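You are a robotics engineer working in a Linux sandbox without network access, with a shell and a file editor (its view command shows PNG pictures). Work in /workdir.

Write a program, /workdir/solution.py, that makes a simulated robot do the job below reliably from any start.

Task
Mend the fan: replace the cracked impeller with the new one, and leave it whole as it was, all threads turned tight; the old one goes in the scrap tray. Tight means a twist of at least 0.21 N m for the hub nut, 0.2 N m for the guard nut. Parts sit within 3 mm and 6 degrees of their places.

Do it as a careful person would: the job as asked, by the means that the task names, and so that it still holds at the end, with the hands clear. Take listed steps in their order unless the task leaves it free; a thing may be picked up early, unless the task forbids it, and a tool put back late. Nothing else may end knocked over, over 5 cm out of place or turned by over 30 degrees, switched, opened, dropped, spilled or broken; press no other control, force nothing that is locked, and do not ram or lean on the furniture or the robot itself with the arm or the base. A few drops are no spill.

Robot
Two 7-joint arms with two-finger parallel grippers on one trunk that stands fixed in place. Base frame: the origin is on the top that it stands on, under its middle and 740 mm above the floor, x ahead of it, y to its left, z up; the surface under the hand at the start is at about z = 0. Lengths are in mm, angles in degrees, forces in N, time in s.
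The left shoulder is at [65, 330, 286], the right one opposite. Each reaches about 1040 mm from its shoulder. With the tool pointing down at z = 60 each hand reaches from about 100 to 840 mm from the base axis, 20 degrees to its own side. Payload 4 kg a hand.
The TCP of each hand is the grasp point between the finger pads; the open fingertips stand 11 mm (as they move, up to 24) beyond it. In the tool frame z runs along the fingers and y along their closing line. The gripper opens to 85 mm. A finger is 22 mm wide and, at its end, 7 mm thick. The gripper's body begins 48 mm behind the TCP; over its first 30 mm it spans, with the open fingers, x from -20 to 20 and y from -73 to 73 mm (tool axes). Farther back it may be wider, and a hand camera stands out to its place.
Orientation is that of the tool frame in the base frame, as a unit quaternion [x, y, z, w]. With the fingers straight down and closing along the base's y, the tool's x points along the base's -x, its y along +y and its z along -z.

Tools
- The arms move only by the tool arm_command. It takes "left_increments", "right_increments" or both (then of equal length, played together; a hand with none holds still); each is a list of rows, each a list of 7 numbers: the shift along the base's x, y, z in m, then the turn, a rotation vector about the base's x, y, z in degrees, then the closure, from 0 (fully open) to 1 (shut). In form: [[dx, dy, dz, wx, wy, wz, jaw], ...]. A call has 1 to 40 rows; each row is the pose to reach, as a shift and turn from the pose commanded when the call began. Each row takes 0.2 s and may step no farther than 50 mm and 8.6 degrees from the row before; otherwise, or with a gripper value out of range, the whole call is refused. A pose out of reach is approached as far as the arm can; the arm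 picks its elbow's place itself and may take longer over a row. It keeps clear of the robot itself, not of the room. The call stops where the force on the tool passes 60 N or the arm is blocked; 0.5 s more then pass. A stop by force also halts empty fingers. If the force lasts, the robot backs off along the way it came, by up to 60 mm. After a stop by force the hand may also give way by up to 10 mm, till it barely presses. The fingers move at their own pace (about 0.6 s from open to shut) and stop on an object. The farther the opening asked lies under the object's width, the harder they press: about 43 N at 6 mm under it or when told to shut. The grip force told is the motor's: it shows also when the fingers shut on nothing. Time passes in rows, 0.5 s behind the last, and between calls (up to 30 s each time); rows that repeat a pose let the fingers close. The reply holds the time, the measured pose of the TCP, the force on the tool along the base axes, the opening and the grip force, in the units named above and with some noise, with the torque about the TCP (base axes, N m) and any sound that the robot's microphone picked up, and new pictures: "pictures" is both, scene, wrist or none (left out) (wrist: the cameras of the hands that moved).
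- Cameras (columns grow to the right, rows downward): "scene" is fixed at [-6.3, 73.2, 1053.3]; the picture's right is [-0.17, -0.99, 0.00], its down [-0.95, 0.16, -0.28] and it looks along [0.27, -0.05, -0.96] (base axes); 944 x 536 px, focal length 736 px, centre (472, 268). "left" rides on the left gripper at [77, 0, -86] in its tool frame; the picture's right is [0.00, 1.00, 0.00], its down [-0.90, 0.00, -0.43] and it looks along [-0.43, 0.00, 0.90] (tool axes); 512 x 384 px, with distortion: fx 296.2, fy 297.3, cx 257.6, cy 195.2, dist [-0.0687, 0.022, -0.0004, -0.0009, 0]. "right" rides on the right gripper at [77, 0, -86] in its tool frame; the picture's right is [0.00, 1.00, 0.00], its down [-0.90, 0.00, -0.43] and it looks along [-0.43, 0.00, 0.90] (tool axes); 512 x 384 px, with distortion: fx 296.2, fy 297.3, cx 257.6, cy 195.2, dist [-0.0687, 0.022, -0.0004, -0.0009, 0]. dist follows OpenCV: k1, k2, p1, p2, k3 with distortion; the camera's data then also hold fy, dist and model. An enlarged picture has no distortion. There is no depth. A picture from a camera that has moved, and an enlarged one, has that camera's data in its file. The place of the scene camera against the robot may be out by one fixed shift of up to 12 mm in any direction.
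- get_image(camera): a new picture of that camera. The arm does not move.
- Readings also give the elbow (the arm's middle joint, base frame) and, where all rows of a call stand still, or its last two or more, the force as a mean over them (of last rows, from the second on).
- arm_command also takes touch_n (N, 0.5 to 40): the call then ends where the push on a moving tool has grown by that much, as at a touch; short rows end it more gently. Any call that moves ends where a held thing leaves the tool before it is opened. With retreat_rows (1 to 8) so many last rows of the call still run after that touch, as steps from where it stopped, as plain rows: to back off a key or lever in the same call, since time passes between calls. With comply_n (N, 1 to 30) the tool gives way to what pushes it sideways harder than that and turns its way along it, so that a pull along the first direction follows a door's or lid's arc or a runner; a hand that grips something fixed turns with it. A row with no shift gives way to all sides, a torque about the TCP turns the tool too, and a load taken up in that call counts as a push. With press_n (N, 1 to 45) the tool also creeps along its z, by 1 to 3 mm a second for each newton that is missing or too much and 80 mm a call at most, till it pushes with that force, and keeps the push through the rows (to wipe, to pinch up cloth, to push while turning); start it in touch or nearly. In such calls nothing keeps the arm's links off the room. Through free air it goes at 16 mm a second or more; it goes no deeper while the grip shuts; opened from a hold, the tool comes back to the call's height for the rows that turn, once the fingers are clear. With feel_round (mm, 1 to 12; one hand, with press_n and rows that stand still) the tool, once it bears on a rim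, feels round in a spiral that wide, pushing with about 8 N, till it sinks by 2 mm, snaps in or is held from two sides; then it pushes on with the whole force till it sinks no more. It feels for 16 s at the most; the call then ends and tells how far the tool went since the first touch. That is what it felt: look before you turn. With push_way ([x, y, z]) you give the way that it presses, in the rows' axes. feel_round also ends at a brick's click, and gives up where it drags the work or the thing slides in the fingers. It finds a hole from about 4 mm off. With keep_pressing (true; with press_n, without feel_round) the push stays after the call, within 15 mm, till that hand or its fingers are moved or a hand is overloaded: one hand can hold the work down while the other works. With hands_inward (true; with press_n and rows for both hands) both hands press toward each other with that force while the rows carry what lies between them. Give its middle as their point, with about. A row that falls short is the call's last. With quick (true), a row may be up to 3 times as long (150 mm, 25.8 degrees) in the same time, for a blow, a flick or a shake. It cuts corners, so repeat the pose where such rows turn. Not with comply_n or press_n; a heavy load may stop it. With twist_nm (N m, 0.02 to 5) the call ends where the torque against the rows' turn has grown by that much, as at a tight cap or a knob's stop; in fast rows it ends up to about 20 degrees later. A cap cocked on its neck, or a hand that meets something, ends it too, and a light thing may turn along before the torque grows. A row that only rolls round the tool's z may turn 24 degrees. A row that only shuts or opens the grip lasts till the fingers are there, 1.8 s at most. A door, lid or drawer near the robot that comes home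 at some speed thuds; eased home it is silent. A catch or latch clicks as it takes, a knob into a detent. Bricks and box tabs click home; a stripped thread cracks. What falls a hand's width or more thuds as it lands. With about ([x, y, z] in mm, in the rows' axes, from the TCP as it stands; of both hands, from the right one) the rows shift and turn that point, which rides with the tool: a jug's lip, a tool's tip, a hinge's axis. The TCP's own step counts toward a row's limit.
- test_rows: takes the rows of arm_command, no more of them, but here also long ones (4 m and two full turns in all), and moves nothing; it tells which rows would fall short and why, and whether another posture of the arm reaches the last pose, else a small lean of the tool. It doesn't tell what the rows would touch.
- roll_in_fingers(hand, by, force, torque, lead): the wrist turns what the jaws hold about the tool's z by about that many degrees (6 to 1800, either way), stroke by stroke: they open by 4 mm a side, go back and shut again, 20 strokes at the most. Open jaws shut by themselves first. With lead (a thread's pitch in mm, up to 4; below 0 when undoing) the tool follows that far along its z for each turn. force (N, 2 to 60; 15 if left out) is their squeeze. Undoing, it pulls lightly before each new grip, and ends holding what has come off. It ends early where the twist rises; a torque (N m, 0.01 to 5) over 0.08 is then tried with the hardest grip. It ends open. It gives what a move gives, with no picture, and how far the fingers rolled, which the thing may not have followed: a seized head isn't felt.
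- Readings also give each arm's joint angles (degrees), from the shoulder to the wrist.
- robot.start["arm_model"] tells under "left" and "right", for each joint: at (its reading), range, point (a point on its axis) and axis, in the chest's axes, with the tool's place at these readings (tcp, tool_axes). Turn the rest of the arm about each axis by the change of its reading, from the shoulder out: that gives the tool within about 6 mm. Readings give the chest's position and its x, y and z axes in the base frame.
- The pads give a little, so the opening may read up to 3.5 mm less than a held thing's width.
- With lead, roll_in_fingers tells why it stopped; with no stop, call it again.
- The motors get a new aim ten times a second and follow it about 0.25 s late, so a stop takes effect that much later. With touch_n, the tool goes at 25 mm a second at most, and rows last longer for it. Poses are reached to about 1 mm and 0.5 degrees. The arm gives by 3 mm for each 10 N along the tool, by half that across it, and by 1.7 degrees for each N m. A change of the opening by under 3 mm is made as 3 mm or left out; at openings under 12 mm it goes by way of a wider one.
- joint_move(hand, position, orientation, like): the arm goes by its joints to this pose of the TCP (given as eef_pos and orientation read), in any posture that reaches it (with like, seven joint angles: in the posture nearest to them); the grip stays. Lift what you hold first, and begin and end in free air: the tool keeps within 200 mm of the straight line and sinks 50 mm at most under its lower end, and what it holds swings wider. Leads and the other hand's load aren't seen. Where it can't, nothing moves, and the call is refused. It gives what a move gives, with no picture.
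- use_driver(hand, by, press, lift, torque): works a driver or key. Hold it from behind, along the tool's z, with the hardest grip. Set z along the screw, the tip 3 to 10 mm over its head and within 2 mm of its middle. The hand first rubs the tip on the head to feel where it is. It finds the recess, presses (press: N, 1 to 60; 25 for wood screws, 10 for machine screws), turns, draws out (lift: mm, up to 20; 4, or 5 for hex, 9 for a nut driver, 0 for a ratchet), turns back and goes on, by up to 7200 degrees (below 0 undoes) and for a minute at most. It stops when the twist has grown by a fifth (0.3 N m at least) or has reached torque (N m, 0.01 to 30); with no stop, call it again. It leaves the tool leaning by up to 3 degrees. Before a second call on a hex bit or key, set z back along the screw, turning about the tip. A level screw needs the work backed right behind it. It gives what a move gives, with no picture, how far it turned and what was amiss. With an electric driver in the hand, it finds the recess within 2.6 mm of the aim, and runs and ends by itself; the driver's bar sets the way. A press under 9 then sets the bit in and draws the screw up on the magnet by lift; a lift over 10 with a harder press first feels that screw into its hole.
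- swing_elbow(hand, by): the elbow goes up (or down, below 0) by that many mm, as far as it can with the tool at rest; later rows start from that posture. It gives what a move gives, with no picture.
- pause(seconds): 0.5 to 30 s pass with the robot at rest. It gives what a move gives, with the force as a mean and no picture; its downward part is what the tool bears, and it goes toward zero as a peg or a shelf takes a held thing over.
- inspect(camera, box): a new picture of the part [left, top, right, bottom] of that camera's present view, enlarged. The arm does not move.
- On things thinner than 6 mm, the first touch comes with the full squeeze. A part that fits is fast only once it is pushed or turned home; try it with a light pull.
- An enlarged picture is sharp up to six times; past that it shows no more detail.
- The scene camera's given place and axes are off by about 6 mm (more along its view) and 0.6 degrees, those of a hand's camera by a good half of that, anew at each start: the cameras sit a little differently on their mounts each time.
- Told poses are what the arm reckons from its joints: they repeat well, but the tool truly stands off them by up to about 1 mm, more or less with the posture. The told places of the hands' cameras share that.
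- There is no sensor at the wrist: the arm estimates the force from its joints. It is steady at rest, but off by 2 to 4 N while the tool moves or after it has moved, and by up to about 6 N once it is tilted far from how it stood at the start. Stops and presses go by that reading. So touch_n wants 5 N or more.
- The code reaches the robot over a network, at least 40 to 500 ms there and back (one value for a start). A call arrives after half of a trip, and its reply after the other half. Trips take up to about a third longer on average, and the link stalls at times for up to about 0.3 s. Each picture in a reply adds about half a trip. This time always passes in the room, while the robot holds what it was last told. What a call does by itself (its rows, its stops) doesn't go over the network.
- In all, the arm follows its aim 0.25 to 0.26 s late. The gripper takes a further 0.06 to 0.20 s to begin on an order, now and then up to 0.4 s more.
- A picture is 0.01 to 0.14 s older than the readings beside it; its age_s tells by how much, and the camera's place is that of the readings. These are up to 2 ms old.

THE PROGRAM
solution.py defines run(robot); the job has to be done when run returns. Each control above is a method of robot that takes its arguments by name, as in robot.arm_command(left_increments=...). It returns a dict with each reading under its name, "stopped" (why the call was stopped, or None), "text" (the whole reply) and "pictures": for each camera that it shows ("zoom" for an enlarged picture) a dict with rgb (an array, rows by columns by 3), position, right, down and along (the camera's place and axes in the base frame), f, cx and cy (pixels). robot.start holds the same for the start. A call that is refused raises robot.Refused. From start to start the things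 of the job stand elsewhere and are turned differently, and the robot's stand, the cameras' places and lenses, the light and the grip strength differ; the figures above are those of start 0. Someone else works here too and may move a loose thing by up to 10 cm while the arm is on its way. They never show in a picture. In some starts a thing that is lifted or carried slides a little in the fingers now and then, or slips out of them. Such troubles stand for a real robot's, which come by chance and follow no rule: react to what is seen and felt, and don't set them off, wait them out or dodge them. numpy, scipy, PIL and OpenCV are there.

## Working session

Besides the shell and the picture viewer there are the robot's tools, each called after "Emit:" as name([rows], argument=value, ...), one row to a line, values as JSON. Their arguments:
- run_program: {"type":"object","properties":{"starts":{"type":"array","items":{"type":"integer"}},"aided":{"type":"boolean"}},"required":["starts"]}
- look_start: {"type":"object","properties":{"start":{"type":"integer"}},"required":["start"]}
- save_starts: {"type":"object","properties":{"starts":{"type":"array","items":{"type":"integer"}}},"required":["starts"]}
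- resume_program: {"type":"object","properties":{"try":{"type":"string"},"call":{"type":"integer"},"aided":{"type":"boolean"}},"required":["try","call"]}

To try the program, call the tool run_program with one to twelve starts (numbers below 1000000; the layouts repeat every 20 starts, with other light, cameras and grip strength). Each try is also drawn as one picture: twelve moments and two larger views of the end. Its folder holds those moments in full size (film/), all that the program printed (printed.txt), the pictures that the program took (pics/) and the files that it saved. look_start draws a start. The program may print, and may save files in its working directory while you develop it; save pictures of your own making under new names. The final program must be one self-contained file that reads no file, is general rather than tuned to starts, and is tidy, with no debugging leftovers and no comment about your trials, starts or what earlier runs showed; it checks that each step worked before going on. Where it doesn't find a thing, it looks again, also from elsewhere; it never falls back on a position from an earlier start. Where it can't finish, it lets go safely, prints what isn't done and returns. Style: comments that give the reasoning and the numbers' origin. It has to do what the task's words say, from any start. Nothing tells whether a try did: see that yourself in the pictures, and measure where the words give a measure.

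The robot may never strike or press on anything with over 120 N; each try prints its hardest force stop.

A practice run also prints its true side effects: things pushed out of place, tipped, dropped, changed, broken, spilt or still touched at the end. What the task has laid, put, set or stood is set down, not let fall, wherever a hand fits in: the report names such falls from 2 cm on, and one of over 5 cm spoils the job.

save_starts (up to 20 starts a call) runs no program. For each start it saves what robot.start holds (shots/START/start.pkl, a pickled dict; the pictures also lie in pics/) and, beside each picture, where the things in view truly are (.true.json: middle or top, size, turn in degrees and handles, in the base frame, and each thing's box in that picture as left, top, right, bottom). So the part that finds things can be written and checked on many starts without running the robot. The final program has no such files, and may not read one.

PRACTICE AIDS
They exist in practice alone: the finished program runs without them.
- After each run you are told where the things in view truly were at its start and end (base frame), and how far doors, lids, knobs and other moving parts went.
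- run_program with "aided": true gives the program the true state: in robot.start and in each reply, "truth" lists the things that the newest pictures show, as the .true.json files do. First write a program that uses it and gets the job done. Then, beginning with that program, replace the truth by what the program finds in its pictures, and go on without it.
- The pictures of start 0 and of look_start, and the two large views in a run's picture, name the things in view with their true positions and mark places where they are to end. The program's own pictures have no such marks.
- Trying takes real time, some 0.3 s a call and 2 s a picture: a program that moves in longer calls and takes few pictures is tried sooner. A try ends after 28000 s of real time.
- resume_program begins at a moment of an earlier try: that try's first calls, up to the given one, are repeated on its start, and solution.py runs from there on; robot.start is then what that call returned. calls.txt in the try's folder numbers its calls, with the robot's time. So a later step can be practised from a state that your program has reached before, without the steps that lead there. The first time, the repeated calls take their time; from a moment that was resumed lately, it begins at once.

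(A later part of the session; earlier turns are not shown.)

```bash
cd /workdir; cat src/20_camera.py src/25_fallen.py
```

```text
# ---------------------------------------------------------------- cameras

class View:
    """A picture with its camera's place. `mount` corrects the told place: a shift (mm) and a
    turn (degrees), both in the camera's own axes."""

    def __init__(self, picture, mount=np.zeros(6)):
        self.picture = picture
        self.rgb = np.ascontiguousarray(picture["rgb"], dtype=np.uint8)
        told = Rot.from_matrix(np.column_stack([picture[k] for k in ("right", "down", "along")]))
        self.origin = np.asarray(picture["position"], float) + told.apply(mount[:3])
        self.axes = (told * Rot.from_rotvec(mount[3:], degrees=True)).as_matrix()
        self.focal = np.array([picture["f"], picture.get("fy", picture["f"])], float)
        self.centre = np.array([picture["cx"], picture["cy"]], float)
        self.dist = np.asarray(picture.get("dist", np.zeros(5)), float)
        self.size = np.array(self.rgb.shape[1::-1])

    def project(self, points):
        """Pixels of points; those behind or far beside the camera land outside the picture."""
        q = (np.asarray(points, float) - self.origin) @ self.axes
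        depth = np.maximum(q[..., 2], 1e-3)
        x, y = q[..., 0] / depth, q[..., 1] / depth
        r2 = x * x + y * y
        k1, k2, p1, p2, k3 = self.dist
        s2 = np.minimum(r2, 2.0)
        gain = 1 + s2 * (k1 + s2 * (k2 + s2 * k3))
        bent = np.stack([x * gain + 2 * p1 * x * y + p2 * (r2 + 2 * x * x),
                         y * gain + p1 * (r2 + 2 * y * y) + 2 * p2 * x * y], -1)
        return np.where((r2 < 2.0)[..., None], bent * self.focal + self.centre, -1e4)

    def sees(self, points, border=0):
        px = self.project(points)
        return ((px >= border) & (px <= self.size - 1 - border)).all(-1)

    def sample(self, points, image=None):
        """The picture's values at a 2-D array of points."""
        px = self.project(points).astype(np.float32)
        return cv2.remap(self.rgb if image is None else image, px[..., 0], px[..., 1],
                         cv2.INTER_LINEAR, borderMode=cv2.BORDER_REPLICATE)

    def pixel_size(self, point):
        """How many mm a pixel covers at that point."""
        return max(float((np.asarray(point) - self.origin) @ self.axes[:, 2]), 1.0) / self.focal[0]

    def tones(self, point, blur):
        """The picture blurred by `blur` mm at that point, on a log scale, so that an edge counts
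        the same in shadow as in light."""
        sigma = max(blur / self.pixel_size(point), 0.6)
        return np.log(cv2.GaussianBlur(self.rgb.astype(np.float32), (0, 0), sigma) + 25)

    def at_height(self, points, z):
        """The points at height z on the same lines of sight."""
        rays = np.asarray(points, float) - self.origin
        return self.origin + rays * (z - self.origin[2]) / rays[..., 2:]


class Patch:
    """A level square of points, `step` mm apart: columns run along x, rows along y."""

    def __init__(self, middle, half, step):
        n = int(round(half / step))
        offsets = np.arange(-n, n + 1) * step
        x, y = np.meshgrid(middle[0] + offsets, middle[1] + offsets)
        self.middle, self.step = np.array(middle, float), step
        self.points = np.stack([x, y, np.full_like(x, middle[2], dtype=float)], -1)

    def distance(self, xy):
        return apart(self.points, xy)

    def peak(self, score):
        cell = np.unravel_index(np.argmax(score), score.shape)
        return self.points[cell].copy(), float(score[cell])

    def read(self, values, xy, outside):
        """Values of the cells under the given places."""
        cell = np.rint((np.asarray(xy)[..., :2] - self.points[0, 0, :2]) / self.step).astype(int)
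        inside = ((cell >= 0) & (cell < len(values))).all(-1)
        cell = np.clip(cell, 0, len(values) - 1)
        return np.where(inside, values[cell[..., 1], cell[..., 0]], outside)


# ---------------------------------------------------------------- finding outlines

def edge_field(view, patch, floor=0.012):
    """Edge directions on a patch as complex numbers of twice the angle: near 1 in size at any clear
    edge, whatever its colours, and near 0 where the change per cell is under `floor`."""
    image = view.sample(patch.points, view.tones(patch.middle, 0.8 * patch.step))
    slope = (cv2.Sobel(image, cv2.CV_32F, 1, 0) + 1j * cv2.Sobel(image, cv2.CV_32F, 0, 1)) / 8
    field = (slope ** 2).sum(-1) / ((np.abs(slope) ** 2).sum(-1) + floor ** 2)
    return field * view.sees(patch.points, 2)


def outline_score(field, step, outline):
    """How well the edges follow the outline if its middle is at each cell: 1 at best, 0 by chance."""
    points, normals = outline
    n = int(np.abs(points).max() / step) + 2
    kernel = np.zeros((2 * n + 1, 2 * n + 1), np.complex64)
    cells = (np.rint(points.imag / step).astype(int) + n, np.rint(points.real / step).astype(int) + n)
    np.add.at(kernel, cells, normals ** 2 / len(points))
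    return sum(cv2.filter2D(np.ascontiguousarray(f, np.float32), -1, np.ascontiguousarray(k),
                            borderType=cv2.BORDER_CONSTANT)
               for f, k in ((field.real, kernel.real), (field.imag, kernel.imag)))


Fit = namedtuple("Fit", "middle turn scale share")


def fit_outline(view, outline, middle, turn=0.0, reach=1.0):
    """Slide, turn and scale a level outline onto the sharpest edges within `reach` mm of it.
    `share` is the part of the outline that ends up on an edge."""
    fine = max(0.12, 0.5 * view.pixel_size(middle))
    tones = view.tones(middle, fine)
    place, scale = complex(middle[0], middle[1]), 1.0
    for span in (max(reach, 4 * fine), max(0.6 * reach, 4 * fine), 4 * fine):
        arms, normals = turned(outline, turn)
        across = np.linspace(-span, span, 41)
        probe = (place + scale * arms)[:, None] + normals[:, None] * across
        probe = np.stack([probe.real, probe.imag, np.full(probe.shape, middle[2], float)], -1)
        slope = ndimage.gaussian_filter1d(view.sample(probe, tones), 0.7 * fine / (across[1] - across[0]),
                                          axis=1, order=1, mode="nearest")
        slope = np.linalg.norm(slope, axis=-1) * fine / (across[1] - across[0])
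        best = slope.argmax(1)
        offset = across[best]
        trust = np.minimum(slope.max(1) / 0.012, 1) * view.sees(probe[:, 20], 2)
        effect = np.column_stack([normals.real, normals.imag, (arms / normals).real, (1j * arms / normals).real])
        change = np.zeros(4)
        for spread in np.geomspace(span, fine, 6):
            weight = trust / (1 + ((offset - effect @ change) / spread) ** 2) ** 2
            change = np.linalg.solve(effect.T * weight @ effect + 1e-3 * np.eye(4), effect.T * weight @ offset)
        place += complex(change[0], change[1])
        scale += change[2]
        turn += np.degrees(change[3])
    share = float(np.mean(trust * (np.abs(offset - effect @ change) < 2 * fine)))
    return Fit(np.array([place.real, place.imag, middle[2]]), turn, scale, share)


def best_turn(view, outline, middle, period, blur):
    """The heading at which an outline with a known middle fits best."""
    patch = Patch(middle, np.abs(outline[0]).max() + 3, 1.0)
    field = edge_field(view, patch, floor=0.05)
    scores = []
    for turn in range(period):
        points, normals = turned(outline, turn)
        under = patch.read(field, middle[:2] + np.column_stack([points.real, points.imag]), 0)
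        scores.append((under / normals ** 2).real.mean())
    return float(np.argmax(ndimage.gaussian_filter1d(scores, blur, mode="wrap")))


def tints(view, patch):
    """log(red / green) and log(green / blue) on a patch: colour apart from brightness."""
    tones = view.sample(patch.points, view.tones(patch.middle, 0.4 * patch.step))
    return tones[..., 0] - tones[..., 1], tones[..., 1] - tones[..., 2]


def local_mean(values, mask):
    kernel = mask.astype(np.float32)
    return cv2.filter2D(values.astype(np.float32), -1, kernel / kernel.sum(), borderType=cv2.BORDER_CONSTANT)


def has_tint(view, patch, kind):
    """The cells round which a face of this kind would have its colour."""
    reach = Patch(np.zeros(3), kind.radius, patch.step).distance((0, 0))
    means = [local_mean(tint, (reach > BORE + 1) & (reach < 0.75 * kind.radius)) for tint in tints(view, patch)]
    return np.all([(mean > low) & (mean < high) for mean, (low, high) in zip(means, kind.tint)], 0)


# ---------------------------------------------------------------- finding things

def find_round(view, kind, near, within):
    """Fits of a round part's top face within that distance of `near` and at its height, best first."""
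    outline = washer(kind.radius, BORE)
    step = float(np.clip(0.8 * view.pixel_size(near), 0.3, 1.0))
    patch = Patch(near, within + kind.radius + 3, step)
    score = outline_score(edge_field(view, patch), step, outline) * (patch.distance(near) < within)
    score *= has_tint(view, patch, kind)
    fits = []
    for _ in range(4):
        middle, best = patch.peak(score)
        if best < 0.45:
            break
        score *= patch.distance(middle) > kind.radius
        fit = fit_outline(view, outline, middle)
        if fit.share > 0.5 and abs(fit.scale - 1) < 0.11:
            fits.append(fit)
    return fits


def find_guard(view, near, within):
    """Fits of the guard's top face: its rings give the middle, its lugs the heading."""
    step = float(np.clip(view.pixel_size(near), 1.0, 1.5))
    patch = Patch(near, within + GUARD.radius + 2, step)
    score = outline_score(edge_field(view, patch, floor=0.03), step, GUARD_RINGS)
    middle, best = patch.peak(score * (patch.distance(near) < within))
    if best < 0.3:
        return []
    fit = Fit(middle, best_turn(view, joined(GUARD_SPOKES, GUARD_LUGS), middle, 180, 1), 1, 0)
    for reach in (2.5, 1.0):
        # The guard is black all over, so where a side faces the camera, the edge that shows is the
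        # lower one, and it appears nearer to the camera than the upper one.
        points, normals = joined(GUARD_RINGS, GUARD_SPOKES, GUARD_LUGS)
        eye = complex(*(view.origin - fit.middle)[:2]) * np.exp(-1j * np.radians(fit.turn))
        shift = (eye - points) * GUARD.face / (view.origin[2] - near[2] + GUARD.face)
        shown = points + shift * ((shift / normals).real > 0)
        fit = fit_outline(view, (shown, normals), fit.middle, fit.turn, reach)
    return [fit] if fit.share > 0.3 and abs(fit.scale - 1) < 0.06 else []


def find(view, kind, near, within):
    return find_guard(view, near, within) if kind is GUARD else find_round(view, kind, near, within)


def blade_turn(view, foot):
    """The heading of an impeller's blades, whose mean height over its foot is 9 mm."""
    return best_turn(view, BLADE_EDGES, foot + 9 * UP, BLADE_PITCH, 3)


def spot_new_impeller(view, near, within):
    """The new impeller from afar, as a blue disc with no blue round it: (score, foot)."""
    patch = Patch(at(near, 9), within + 110, 3.0)
    red, yellow = tints(view, patch)
    blue = (red < -0.12) & (red + yellow < -0.5) & view.sees(patch.points)
    reach = Patch(np.zeros(3), 110, patch.step).distance((0, 0))
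    score = local_mean(blue, reach < NEW_IMPELLER.span) - 3 * local_mean(blue, (reach > 82) & (reach < 110))
    middle, best = patch.peak(score * (patch.distance(near) < within))
    return best, at(middle, 0)


def spot_tray(view, near, within):
    """The tray, as a red square with no red round it: (score, middle, heading). The score is the share
    of the square that shows red, so a part of it may be hidden."""
    patch = Patch(at(near, TRAY_RIM), within + 170, 3.0)
    red, yellow = tints(view, patch)
    red = (red > 0.45) & (yellow < 0.45 * red) & view.sees(patch.points)
    stencil = Patch(np.zeros(3), 170, patch.step)
    found = []
    for turn in range(0, 90, 3):
        outside = outside_box(stencil.points, (0, 0), turn, TRAY_HALF, TRAY_HALF)
        score = local_mean(red, outside <= 2) - local_mean(red, (outside > 2) & (outside <= 25))
        middle, best = patch.peak(cv2.GaussianBlur(score, (0, 0), 1) * (patch.distance(near) < within))
        found.append((best, at(middle, TRAY_FLOOR), turn))
    return max(found, key=lambda item: item[0])



# ---------------------------------------------------------------- finding a part in any pose

def axis_grid(kind, step=15):
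    """Evenly spread ways that a part's axis may point; the flat parts can only lean."""
    return np.array([np.cos(np.radians(lean)) * UP + np.sin(np.radians(lean)) * direction(turn)
                     for lean in np.arange(0, 91 if kind.small else 61, step)
                     for turn in np.linspace(0, 360, int(360 / step * np.sin(np.radians(lean))) + 1, endpoint=False)])


def silhouettes(view, kind, anchors, axes, z):
    """What shows of a part in each of these poses, cast along the lines of sight onto the level z.
    A small part's anchor is its middle, a flat part's the middle of its face. The squares of the
    normals are as long as the bits of edge that they stand for."""
    sight = unit(view.origin - anchors + 1e-3)
    facing = (sight * axes).sum(-1, keepdims=True)
    toward = unit(sight - facing * axes)
    anchors, axes, toward, side, top = (v[:, None] for v in (anchors, axes, toward, np.cross(axes, toward), facing > 0))

    def arc(radius, height, count, extent=360):
        angles = np.radians(extent * ((np.arange(count)[:, None] + 0.5) / count - 0.5))
        return (anchors + height * axes + radius * (np.cos(angles) * toward + np.sin(angles) * side),
                radius * np.radians(extent / count) * (np.cos(angles) * side - np.sin(angles) * toward))

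    if kind.small:
        near, radius = np.where(top, 0.5, -0.5) * kind.height, kind.radius + 0.3
        flank = np.linspace(-0.4, 0.4, 5)[:, None] * kind.height * axes
        pieces = [arc(radius, near, 32), arc((BORE + COUNTERSINK) / 2, near, 14), arc(radius, -near, 14, 160)]
        pieces += [(anchors + sign * radius * side + flank, np.repeat(0.2 * kind.height * axes, 5, 1)) for sign in (-1, 1)]
    else:
        pieces = [arc(radius, 0, 30) for radius in (np.ravel(GUARD_RADII) if kind is GUARD else (kind.radius, BORE))]
    points, steps = (np.concatenate(half, 1) for half in zip(*pieces))
    points, ends = (view.at_height(p, z) @ [1, 1j, 0] for p in (points, points + steps))
    lengths = np.abs(ends - points) + 1e-6
    squares = -(ends - points) ** 2 / (lengths * lengths.mean(1, keepdims=True))
    if not kind.small:      # take out what they have in common, or rings seen edge on would fit any straight edge
        squares -= squares.mean(1, keepdims=True) * np.abs(squares.mean(1, keepdims=True))
    return points, np.sqrt(squares)


def soft_edges(view, patch, blur):
    """The edge field, spread by `blur` mm so that a rough pose scores too."""
    field = edge_field(view, patch, floor=0.025)
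    sigma = blur / patch.step
    spread = ndimage.gaussian_filter(field.real, sigma) + 1j * ndimage.gaussian_filter(field.imag, sigma)
    return spread * np.hypot(1, 0.5 * sigma)


def guess_places(view, kind, z):
    """Where one picture may show the part, in any pose, with its anchor near height z: (score, place)s."""
    middle = view.at_height(view.origin + view.axes @ [*(view.size / 2 - view.centre) / view.focal, 1], z)
    step = 2.0 if kind is GUARD else 1.2
    patch = Patch(middle, 0.55 * view.size[0] * view.pixel_size(middle), step)
    field = soft_edges(view, patch, 3.0 if kind is GUARD else 0.1)
    axes = axis_grid(kind)
    score = np.zeros(field.shape)
    for points, normals in zip(*silhouettes(view, kind, middle + 0 * axes, axes, z)):
        score = np.maximum(score, outline_score(field, step, (points - complex(*middle[:2]), normals)))
    score *= has_tint(view, patch, kind)
    guesses = []
    for _ in range(4):
        place, best = patch.peak(score)
        score *= patch.distance(place) > 1.5 * kind.radius
        guesses.append((best, place))
    return guesses


def fit_pose(top, views, kind, guess):
    """The pose, near the line of sight from `top` through `guess`, that fits the best three views
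    (the part may be hidden in the others): (score, foot, axis)."""
    rng = np.random.default_rng(0)
    step, rise = 1.0 if kind is GUARD else 0.5, kind.height / 2 if kind.small else kind.face
    patch = Patch(guess, kind.radius + 50, step)
    poses = np.array([[*top.at_height(guess, z), *axis] for z in np.arange(5, 135, 4) for axis in axis_grid(kind)
                      if abs(z - guess[2]) < 60])
    for blur in np.array([4, 2, 1, 0.5]) * step:
        fields = [soft_edges(view, patch, blur) for view in views]
        for _ in range(5):
            scores = []
            for view, field in zip(views, fields):
                points, normals = silhouettes(view, kind, poses[:, :3], poses[:, 3:], guess[2])
                under = patch.read(field, np.stack([points.real, points.imag], -1), 0)
                scores.append((under * normals.conj() ** 2).real.mean(1))
            lowest = poses[:, 2] - rise * np.abs(poses[:, 5]) - min(0.9 * kind.span, GUARD.radius) * np.hypot(*poses[:, 3:5].T)
            scores = np.sort(scores, 0)[-3:].mean(0) * (lowest > -4) * (kind.small or poses[:, 5] > 0.45)
            # Keep the best poses, and try others close to them.
            best = poses[np.argsort(-scores)[:20]]
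            spread = blur * np.array([0.4, 0.4, 1, *[0.7 / kind.radius] * 3])
            poses = np.vstack([best, np.repeat(best, 20, 0) + spread * rng.normal(size=(400, 6))])
            poses[:, 3:] = unit(poses[:, 3:])
    anchor, axis = best[0, :3], best[0, 3:]
    return float(scores.max()), anchor - rise * axis, axis


def shows_underside(view, part):
    """Whether what is taken for a small part's top shows the ring of a countersink, in a close view."""
    if unit(view.origin - part.face) @ part.axis < 0.5:
        return False
    rays, _ = circle(1)
    across = unit(np.cross(part.axis, view.origin - part.face))
    u, v = (view.at_height(part.face + [across, np.cross(part.axis, across)], part.face[2]) - part.face) @ [1, 1j, 0]
    normals = 1j * (v * rays.real - u * rays.imag)
    ring = COUNTERSINK * (u * rays.real + v * rays.imag), normals / abs(normals)
    patch = Patch(part.face, 14, 0.15)
    # A plain bore's edge runs along 60 % of that ring at the most.
    return outline_score(edge_field(view, patch, floor=0.02), patch.step, ring).max() > 0.76
```

```bash
cd /workdir; cat src/30_hand.py src/40_bench.py
```

```text
# ---------------------------------------------------------------- the arm

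# From the arm's model: shoulder to elbow, elbow to wrist, wrist to TCP.
UPPER_ARM, FOREARM, HAND_LENGTH = 420.8, 314.4, 309.5
# The wrist can be 243 to 735 mm from the shoulder; these limits keep the elbow off its ends.
WRIST_RANGE = (268, 715)
WRIST_BEND = 110        # the joint ends at 117 degrees
LEAN_BACK = 10          # the upper arm's limit, as the side wall may be only 230 mm from the shoulder
TILT_RANGE = (-30, 60)  # beyond these the camera or the gripper's body would touch the bench
CAMERA_TILT = 25.5      # the tool's tilt at which its camera looks straight down
HAND_RADIUS = 110       # the camera's corner is the hand's farthest point from the tool's axis
FULL_OPENING = 85.0


def attitude(yaw, tilt):
    """Fingers down, turned by `yaw`; with a tilt above 0 they lean toward the camera's side."""
    return Rot.from_euler("ZY", [yaw, tilt + 180], degrees=True)


def tip_reach(opening):
    """How far the fingertips stand beyond the TCP. They swing on 57 mm links: 10 mm open, 23.7 shut."""
    return float(np.sqrt(57.15 ** 2 - (opening / 2 - 4.9) ** 2) - 33.2)


def hand_shell(opening):
    """Points all over the hand, in tool axes."""
    tip, gap = tip_reach(opening), opening / 2
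    # From the palm's middle along a finger's inner link and pad and back down its outer links.
    profile = np.array([(20, 0, -63), (20, 24, -63), (20, gap + 2, tip - 42), (11, gap, tip - 37), (11, gap, tip),
                        (11, gap + 7, tip), (13, gap + 15, tip - 38), (13, gap + 31, tip - 52), (13, 67, -73), (20, 40, -90)])
    profile = np.linspace(profile[:-1], profile[1:], 5, endpoint=False).reshape(-1, 3)
    fingers = [profile * [x, y, 1] for x, y in product(np.linspace(-1, 1, 5), (-1, 1))]
    body = [radius * direction(angle) + z * UP for angle in range(0, 360, 15)
            for radius, z in [(30, -82), (36, -92), (38, -105), (40, -125)] + [(50, z) for z in range(-150, -360, -25)]]
    camera = list(product((60, 85, 108), (-24, 0, 24), (-72, -105)))
    return np.vstack([*fingers, body, camera])


class Hand:
    """One arm. Its heading is often given as `twist`, the yaw against the arm's own plane: at 0 the
    camera is on the side away from the arm's base and the last joint in the middle of its range."""

    def __init__(self, robot, side):
        self.robot, self.side, self.reply = robot, side, robot.start
        model = robot.start["arm_model"][side]
        self.shoulder = np.array(robot.start["chest position"]) + at(model["point"][0], model["point"][1][2])
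        self.mirror = float(np.sign(model["axis"][0][2]))       # the left arm's joints count the other way
        self.opening = FULL_OPENING
        self.held_width = 0.0
        self.mount = np.zeros(6)
        self.take_readings_as_aim()
        view = View(robot.start["pictures"][side])
        self.camera_place = self.rotation.inv().apply(view.origin - self.position)
        self.camera_axes = self.rotation.inv().as_matrix() @ view.axes
        self.lens = view

    def read(self, name):
        return self.reply[f"{self.side}_{name}"]

    @property
    def position(self):
        return np.array(self.read("eef_pos"), float)

    @property
    def rotation(self):
        return Rot.from_quat(self.read("orientation"))

    def take_readings_as_aim(self):
        self.aim, self.aim_rotation = self.position, self.rotation
        self.yaw = heading(self.rotation.apply([0, 1, 0])) - 90
        self.tilt = float(np.degrees(np.arcsin(self.rotation.apply([1, 0, 0])[2])))

    # ---- reach

    def yaw_for(self, place, twist):
        return heading(place - self.shoulder) - 180 + twist

    def twist_for(self, place, yaw):
        return wrap(yaw - self.yaw_for(place, 0))

    @property
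    def twist(self):
        return self.twist_for(self.aim, self.yaw)

    def posture(self, place, twist, tilt):
        """For a pose with the elbow straight up: the wrist's distance from the shoulder, and the angles
        of the arm's plane, of the upper arm and the forearm from the upright, and of the wrist's bend."""
        tool = -np.sin(np.radians(tilt)) * direction(self.yaw_for(place, twist)) - np.cos(np.radians(tilt)) * UP
        wrist = place - HAND_LENGTH * tool - self.shoulder
        length = np.linalg.norm(wrist)
        elbow = np.arccos(np.clip((length ** 2 - UPPER_ARM ** 2 - FOREARM ** 2) / (2 * UPPER_ARM * FOREARM), -1, 1))
        upper = np.arccos(wrist[2] / length) - np.arctan2(FOREARM * np.sin(elbow), UPPER_ARM + FOREARM * np.cos(elbow))
        forearm = np.sin(upper + elbow) * direction(heading(wrist)) + np.cos(upper + elbow) * UP
        return length, heading(wrist), *np.degrees([upper, upper + elbow, np.arccos(np.clip(forearm @ tool, -1, 1))])

    def reaches(self, place, twist=0.0, tilt=0.0):
        """Whether the arm gets to a pose, and from there straight up to over the fan's height."""
        postures = [self.posture(at(place, z), twist, tilt) for z in (place[2], 170)]
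        return all(WRIST_RANGE[0] <= length <= WRIST_RANGE[1] and bend < WRIST_BEND for length, *_, bend in postures)

    def is_at(self, place, twist, tilt):
        turn = attitude(self.yaw_for(place, twist), tilt) * self.rotation.inv()
        return np.linalg.norm(self.position - place) < 5 and np.degrees(turn.magnitude()) < 3

    # ---- moving

    def play(self, shifts, turns, **options):
        """Send rows. Returns whether they ran to their end."""
        jaw = 1 - self.opening / FULL_OPENING
        rows = [[float(value) for value in (*(shift / 1000), *turn, jaw)] for shift, turn in zip(shifts, turns)]
        self.reply = self.robot.arm_command(**{f"{self.side}_increments": rows}, **options)
        if self.reply["stopped"]:
            yaw, tilt = self.yaw, self.tilt
            self.take_readings_as_aim()
            if np.linalg.norm(turns[-1]) < 1:
                self.yaw, self.tilt = yaw, tilt
        else:
            self.aim = self.aim + shifts[-1]
            self.aim_rotation = Rot.from_rotvec(turns[-1], degrees=True) * self.aim_rotation
        return self.went_through()

    def went_through(self):
        if self.read("width") < self.held_width - 3:
            self.held_width = 0.0
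            raise Mishap
        return not self.reply["stopped"]

    def follow(self, poses, **options):
        """Go through (place, yaw, tilt) poses, a row each. 20 rows a call keep its turn under 180 degrees."""
        for first in range(0, len(poses), 20):
            batch = poses[first:first + 20]
            turns = [(attitude(*pose[1:]) * self.aim_rotation.inv()).as_rotvec(degrees=True) for pose in batch]
            if not self.play([pose[0] - self.aim for pose in batch], turns, **options):
                return False
            self.yaw, self.tilt = batch[-1][1:]
        return True

    def move(self, place, step=25, **options):
        """Straight to a place, keeping the attitude."""
        count = int(np.linalg.norm(place - self.aim) / step) + 1
        return self.follow([(p, self.yaw, self.tilt) for p in np.linspace(self.aim, place, count + 1)[1:]], **options)

    def glide(self, corners, twist, tilt):
        """Along straight stretches through `corners`, with twist and tilt changing evenly on the way."""
        corners = np.array([self.aim, *corners])
        way = np.cumsum([0, *np.linalg.norm(np.diff(corners, axis=0), axis=1) + 1e-3])
        count = int(way[-1] / 35) + 1
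        while True:
            shares = np.linspace(0, 1, count + 1)
            places = np.column_stack([np.interp(shares * way[-1], way, axis) for axis in corners.T])
            yaws = [self.yaw_for(p, t) for p, t in zip(places, self.twist + shares * (twist - self.twist))]
            tilts = self.tilt + shares * (tilt - self.tilt)
            if np.hypot(wrap(np.diff(yaws)), np.diff(tilts)).max() < 7.5:       # a row may turn 8.6 degrees
                return self.follow(list(zip(places, yaws, tilts))[1:])
            count += 1

    def swing(self, place, twist, tilt):
        """To a pose by the joints, ending with the elbow straight up. That keeps the elbow away from
        the walls, and the same posture gives the same error of the told pose at each visit."""
        yaw = self.yaw_for(place, twist)
        _, plane, upper, forearm, _ = self.posture(place, twist, tilt)
        posture = [self.mirror * plane, upper, 0, forearm - upper, 0, 180 - forearm, self.mirror * twist]
        try:
            self.reply = self.robot.joint_move(hand=self.side, position=place.tolist(), like=[float(q) for q in posture],
                                               orientation=attitude(yaw, tilt).as_quat().tolist())
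        except self.robot.Refused:
            return False
        self.take_readings_as_aim()
        if not self.reply["stopped"]:
            self.aim, self.aim_rotation, self.yaw, self.tilt = place, attitude(yaw, tilt), yaw, tilt
        return self.went_through()

    def settle(self, place):
        """Go to a place close by and work off what is left, as poses are reached only to about 1 mm."""
        for _ in range(3):
            self.aim, self.aim_rotation = self.position, self.rotation
            self.move(place)
            if np.linalg.norm(self.position - place) < 0.5:
                break

    def lower(self, z, force=6):
        """Straight down to z or until something bears the tool. Returns the height reached."""
        goal = at(self.aim, z)
        for _ in range(6):
            if self.move(goal, step=4, touch_n=force):
                break
            # The force is only an estimate, so a touch counts when 2 mm more of aim (7 N) move nothing.
            touched = self.position[2]
            self.move(at(goal, touched - 2))
            if touched - self.position[2] < 0.8:
                touched = self.position[2]
                self.move(at(goal, touched - 0.5))
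                return touched
        return self.position[2]

    def roll(self, angle, rise=0.0, about=(0, 0, 0), **options):
        """Turn about the upright through a point in tool axes. The last joint makes 14 degrees a row;
        more would swing the elbow."""
        shares = np.linspace(0, 1, int(abs(angle) / 14) + 2)[1:, None]
        tilt, turns, arm = self.tilt, shares * angle * UP, self.aim_rotation.apply(about)
        done = self.play(shares * rise * UP + arm - Rot.from_rotvec(turns, degrees=True).apply(arm), turns, **options)
        self.yaw, self.tilt = self.yaw + angle * done, tilt
        return done

    def set_opening(self, opening):
        self.opening, self.held_width = float(opening), 0.0
        self.play([np.zeros(3)], [np.zeros(3)])

    def shut_on(self, width):
        """Returns whether the fingers hold something that wide. Knurls and the pads' give take off 3 mm at most."""
        self.set_opening(0)
        if -3 < self.read("width") - width < 2:
            self.held_width = self.read("width")
        return bool(self.held_width)

    # ---- looking

    def look(self):
        return View(self.robot.get_image(camera=self.side)["pictures"][self.side], self.mount)

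    def enlarge(self, *box):
        return View(self.robot.inspect(camera=self.side, box=[int(edge) for edge in box])["pictures"]["zoom"], self.mount)

    def look_closely(self, point, half):
        """An enlarged picture of what lies within `half` mm of a point."""
        q = (self.rotation.inv().apply(point - self.position) - self.camera_place) @ self.camera_axes
        middle = q[:2] / q[2] * self.lens.focal + self.lens.centre
        size = np.minimum(half / q[2] * self.lens.focal * [4 / 3, 1], self.lens.size / 2 - 1)
        middle = np.clip(middle, size, self.lens.size - 1 - size)
        return self.enlarge(*(middle - size), *(middle + size))

    def look_in_tiles(self):
        """The whole view as nine enlarged pictures that overlap by more than a small part's size."""
        size = 0.39 * self.lens.size
        corners = product(*np.linspace(0, self.lens.size - 1 - size, 3).T)
        return [self.enlarge(*corner, *(corner + size)) for corner in corners]


# ---------------------------------------------------------------- the bench

TALL = 280      # whatever is neither bare bench nor a known thing counts as tall as the standing leaflet


class Bench:
    """What stands round the fan: where parts can be laid down, and where the hand can pass."""

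    def __init__(self, studs, hand):
        self.studs, self.hand = studs, hand
        self.fan, self.fan_turn = at(np.mean(studs, 0), 0), heading(studs[1] - studs[0])
        plug = PLUG[0] * direction(self.fan_turn) + PLUG[1] * direction(self.fan_turn + 90)
        self.plug = self.fan + np.sign(plug[0]) * plug
        self.patch = Patch(self.fan, 700, 5.0)
        self.bare = np.zeros(self.patch.points.shape[:2], bool)
        self.tray, self.tray_turn = None, 0.0
        self.parts = []
        self.taken = []         # (spot, radius) where a part came down on something unseen
        self.room = None

    def note_bare(self, view):
        """Mark what has the bench's colour, which is the commonest one round the fan."""
        patch = self.patch
        px = view.project(patch.points)
        # The open fingers fill the picture's lower corners.
        seen = view.sees(patch.points, 3) & ((px[..., 1] < 235) | (np.abs(px[..., 0] - view.centre[0]) < 90))
        red, yellow = tints(view, patch)
        sample = seen & (patch.distance(self.fan) < 500) & (yellow > 0.1)
        if sample.any():
            usual = np.median(yellow[sample])
            self.bare |= (seen & (np.abs(red - np.median(red[sample])) < 0.2)
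                          & (yellow > 0.4 * usual) & (yellow < usual + 0.35))

    def close_survey(self):
        """`room` is each cell's distance from the nearest unknown thing. Fringes of known things, the
        fan's cable and specks under 20 mm (grain, stains) don't count."""
        points = self.patch.points
        unknown = (~self.bare & (self.gap(points) > 15)
                   & (outside_box(points, self.fan, self.fan_turn, *PLATE_HALF) > 40))
        unknown = ndimage.binary_opening(unknown | ndimage.binary_closing(unknown, iterations=2), np.ones((4, 4)))
        self.room = ndimage.distance_transform_edt(~unknown) * self.patch.step

    def solids(self, points, without=None, from_inside=False):
        """Each known thing as upright blocks on the bench: the points' level distance from it, and its
        top. The shroud's thin wall counts as solid on its far side, so that no point gets through it."""
        radius = apart(points, self.fan)
        if from_inside:
            yield SHROUD_RADII[0] - radius, GUARD_Z
            yield radius - MOTOR_RADIUS, MOTOR_TOP
            yield radius - 5, SHAFT_TIP
            yield outside_box(points, self.fan, self.fan_turn, PLATE_HALF[0], 12), PLATE_Z      # the motor's strut
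        else:
            yield radius - SHROUD_RADII[1], GUARD_Z
            yield outside_box(points, self.fan, self.fan_turn, *PLATE_HALF), PLATE_Z
            yield outside_box(points, self.fan, self.fan_turn, 137, 13), 5                      # the screw tabs
            yield apart(points, self.plug) - 14, 12
        for stud in self.studs:
            yield apart(points, stud) - 10, STUD_TIP
        tray = outside_box(points, self.tray, self.tray_turn, TRAY_HALF, TRAY_HALF)
        yield tray, TRAY_FLOOR
        yield np.abs(tray + 2) - 3, TRAY_RIM
        for spot, span in self.taken:
            yield apart(points, spot) - span, 0
        for part in self.parts:
            if part is not without and part.state not in (State.ASTRAY, State.BURIED):
                kind, distance = part.kind, apart(points, part.middle)
                base = part.middle[2] - kind.height / 2 + kind.span * np.hypot(*part.axis[:2])
                yield distance - kind.width / 2, base + kind.height
                yield distance - min(kind.span, GUARD.radius), base + kind.tips - 2
                yield outside_box(points, part.middle, part.turn, kind.span, 14), base + kind.tips - 2

    def gap(self, points, without=None):
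        """The level distance from the nearest known thing."""
        return np.min([distance for distance, _ in self.solids(points, without)], 0)

    def highest_along(self, way, radius, without):
        points = np.column_stack([way, np.zeros(len(way))])
        return max([top for distance, top in self.solids(points, without) if distance.min() < radius], default=0)

    def crowding(self, part, shell, place, rotation):
        """A cost of the hand's pose at a part: small where it lacks a margin, which grows from 1 mm at
        the fingertips to 12 mm at the body, and large where it would touch something."""
        points = place + rotation.apply(shell)
        blocks = [*self.solids(points, part, apart(place, self.fan) < SHROUD_RADII[0]),
                  # The map overstates unknown things by the bench that they hide, so it only warns.
                  (0.3 * self.patch.read(self.room, points, 0), TALL)]
        clear = np.min([np.maximum(distance, points[:, 2] - top) for distance, top in blocks], 0)
        lack = np.maximum(np.clip((shell[:, 2].max() - shell[:, 2]) / 8, 1, 12) - clear, 0)
        return 3 * lack.max() + 100 * lack.mean() + 100 * max(-clear.min(), 0)

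    def free_spots(self, part, near):
        """Places where the part can be laid down, the roomy and close ones first."""
        points = self.patch.points[::4, ::4].reshape(-1, 3)
        reach, room, need = apart(points, self.hand.shoulder), self.patch.read(self.room, points, 0), part.kind.span + 10
        # The open fingers want 45 mm beside low things, the gripper's body 80 mm beside tall ones.
        spare = np.min([room - max(need + 5, HAND_RADIUS), reach - WRIST_RANGE[0] - 10, WRIST_RANGE[1] - 50 - reach,
                        *[distance - max(need, 45 if top < 50 else 80) for distance, top in self.solids(points, part)]], 0)
        cost = apart(points, near) + 6 * np.maximum(25 - spare, 0) + 1000 * (spare < 0)
        fits = (np.minimum(room, self.gap(points, part)) > need) & (reach < WRIST_RANGE[1] + 200)
        return [points[index] for index in np.argsort(cost) if fits[index]]

    def route(self, start, end, radius):
        """The shortest way with one corner that keeps `radius` from unknown things and stays out of
        the ring round the arm's base, or as much of both as its two ends allow."""
        corners = np.vstack([[(start + end) / 2], self.patch.points[::4, ::4].reshape(-1, 3)])[:, None, :2]
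        shares = np.linspace(0, 1, 20)[:, None]
        ways = np.concatenate([start[:2] + shares * (corners - start[:2]), corners + shares * (end[:2] - corners)], 1)
        cost = np.linalg.norm(np.diff(ways, axis=1), axis=-1).sum(1)
        for lack in (radius - self.patch.read(self.room, ways, 0),
                     WRIST_RANGE[0] - np.linalg.norm(ways - self.hand.shoulder[:2], axis=-1)):
            cost += 30 * np.maximum(lack.max(1) - max(0, lack[0, 0], lack[0, -1]), 0)
        return ways[np.argmin(np.round(cost))]
```

```bash
cd /workdir; cat src/45_grip.py
```

```text
# ---------------------------------------------------------------- choosing a grip

PLAY = 14       # the fingers go round a part this much wider than it

# place, yaw, tilt: the hand's pose; width: what it will hold; end_tilt: its tilt to set the part down.
Grip = namedtuple("Grip", "place yaw tilt width end_tilt")


def grip_place(part, rotation, shift=0.0):
    """The TCP's place with the part `shift` mm off the pads' middle, and how far the fingertips then
    pass the middle of what they hold. That is as far as the lower corner of the 22 mm wide tips allows."""
    kind = part.kind
    across, _, along = rotation.as_matrix().T
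    if kind.small:
        middle, normal = part.middle, UP
        room = kind.height / 2 * abs(part.axis[2]) + kind.radius * np.hypot(*part.axis[:2]) - kind.tips
    else:
        room, normal = (kind.height - kind.tips) / 2, part.axis
        middle = part.foot + (kind.height - room) * normal
    depth = min((room - 11 * abs(across @ normal) - shift * across @ normal) / max(-along @ normal, 0.3), 6)
    return middle - shift * across + (depth - tip_reach(kind.width)) * along, depth


def grips_for(part, hand):
    """All ways to take a part, each with a cost. The closing line is always level. Tilting the hand
    about it stands up a part that leans or lies on its side, or lays one that is upside down on its
    side, so the largest cost is for the quarter turns that are still to be made afterwards."""
    kind = part.kind
    tilts = [0.0] if kind.tight and part.on_pin else np.arange(TILT_RANGE[0], TILT_RANGE[1] + 1, 2.5)
    for twist, tilt in product(range(-170, 171, 10), tilts):
        yaw = hand.yaw_for(part.foot, twist)
        lean = np.degrees(np.arctan2(part.axis @ direction(yaw), part.axis[2]))
        skew = np.degrees(np.arcsin(min(abs(part.axis @ direction(yaw + 90)), 1)))      # the jaws pull this straight
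        if kind.small and skew > 60:
            width, skew, ends = kind.height, 90 - skew, [(90, 0.0)]
        else:
            width, ends = kind.width, [(rest, tilt + wrap(rest - lean)) for rest in ((0, -90, 90, 180) if kind.small else (0,))]
        ends = [(abs(rest), end) for rest, end in ends if TILT_RANGE[0] - 2 < end < TILT_RANGE[1] + 5]
        if skew > 30 or not ends:
            continue
        rest, end_tilt = ends[0]
        cost = (300 * rest / 90 + 3 * skew + 40 * (tilt != 0) + 0.02 * (tilt ** 2 + end_tilt ** 2)
                + 0.05 * abs(twist) + max(abs(twist) - 120, 0)
                + 80 * sum(abs(wrap(yaw - missed)) < 15 for missed in part.missed))
        if kind is GUARD:       # with the closing line along the lugs, the camera sees them both
            cost += 0.3 * abs(wrap(yaw + 90 - part.turn, 180))
        rotation = attitude(yaw, tilt)
        for shift in (0,) if len(tilts) == 1 else (0, -6, 6):
            place, depth = grip_place(part, rotation, shift)
            yield cost + abs(shift) - 4 * depth - 20 * min(depth, 0), Grip(place, yaw, tilt, width, end_tilt)


def choose_grip(part, hand, bench, goal=None):
    """The grip of least cost that is in reach, clear of other things and, if possible, reaches the goal."""
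    best, least = None, np.inf
    shells = {width: hand_shell(width + PLAY) for width in (part.kind.width, part.kind.height)}
    for cost, grip in sorted(grips_for(part, hand), key=lambda option: option[0]):
        if cost >= least:
            break
        if hand.reaches(grip.place, hand.twist_for(grip.place, grip.yaw), grip.tilt):
            cost += bench.crowding(part, shells[grip.width], grip.place, attitude(grip.yaw, grip.tilt))
            cost += 0 if goal is None or hand.reaches(goal, 0, grip.end_tilt) else 150
            if cost < least:
                best, least = grip, cost
    if best is None:
        raise Stuck(f"the {part.name} is out of reach")
    return best


class Hold:
    """How a part sits in the fingers."""

    def __init__(self, part, hand, grip):
        self.part, self.hand, self.grip = part, hand, grip
        # The jaws have pulled the part into their middle and square to the pads.
        to_tool = attitude(hand.yaw, hand.tilt).inv()
        self.axis = unit(to_tool.apply(part.axis) * ([1, 0, 1] if grip.width == part.kind.width else [0, 1, 0]))
        self.foot = to_tool.apply(part.middle - hand.position) * [1, 0, 1] - part.kind.height / 2 * self.axis
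        self.turn = part.turn - hand.yaw

    def carry(self):
        """Bring the part's pose up to date with the hand's, and return its foot."""
        part, hand = self.part, self.hand
        part.foot = hand.position + hand.rotation.apply(self.foot)
        part.axis, part.turn = attitude(hand.yaw, hand.tilt).apply(self.axis), hand.yaw + self.turn
        return part.foot

    def note(self):
        """The part's place is known better than the hold: take it over."""
        part, hand = self.part, self.hand
        self.foot, self.turn = hand.rotation.inv().apply(part.foot - hand.position), part.turn - hand.yaw

    def hand_pose(self, spot, yaw):
        """The TCP's place at which the part rests on a spot, and the part's axis there."""
        kind, rotation = self.part.kind, attitude(yaw, self.grip.end_tilt)
        axis = rotation.apply(self.axis)
        middle = spot + (kind.height if abs(axis[2]) > 0.5 else kind.width) / 2 * UP
        return middle - rotation.apply(self.foot) - kind.height / 2 * axis, axis

    def best_yaw(self, bench, spot, yaws=None):
        """The hand's yaw for bringing the part down on a spot, or None if none has room and reach.
        For a part that comes to lie on its side, the next quarter turn has to be possible too."""
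        hand, shell = self.hand, hand_shell(self.grip.width + PLAY)
        best, least = None, 45
        for yaw in hand.yaw_for(spot, np.arange(-120, 121, 20)) if yaws is None else yaws:
            place, axis = self.hand_pose(spot, yaw)
            cost = 0
            for turn, tilt in [(yaw, self.grip.end_tilt)] + [(heading(-axis), TILT_RANGE[0])] * int(abs(axis[2]) < 0.5):
                twist = hand.twist_for(place, turn)
                able = abs(twist) < 130 and hand.reaches(place, twist, tilt)
                cost += 0.05 * abs(twist) + bench.crowding(self.part, shell, place, attitude(turn, tilt)) if able else np.inf
            if cost < least:
                best, least = yaw, cost
        return best
```

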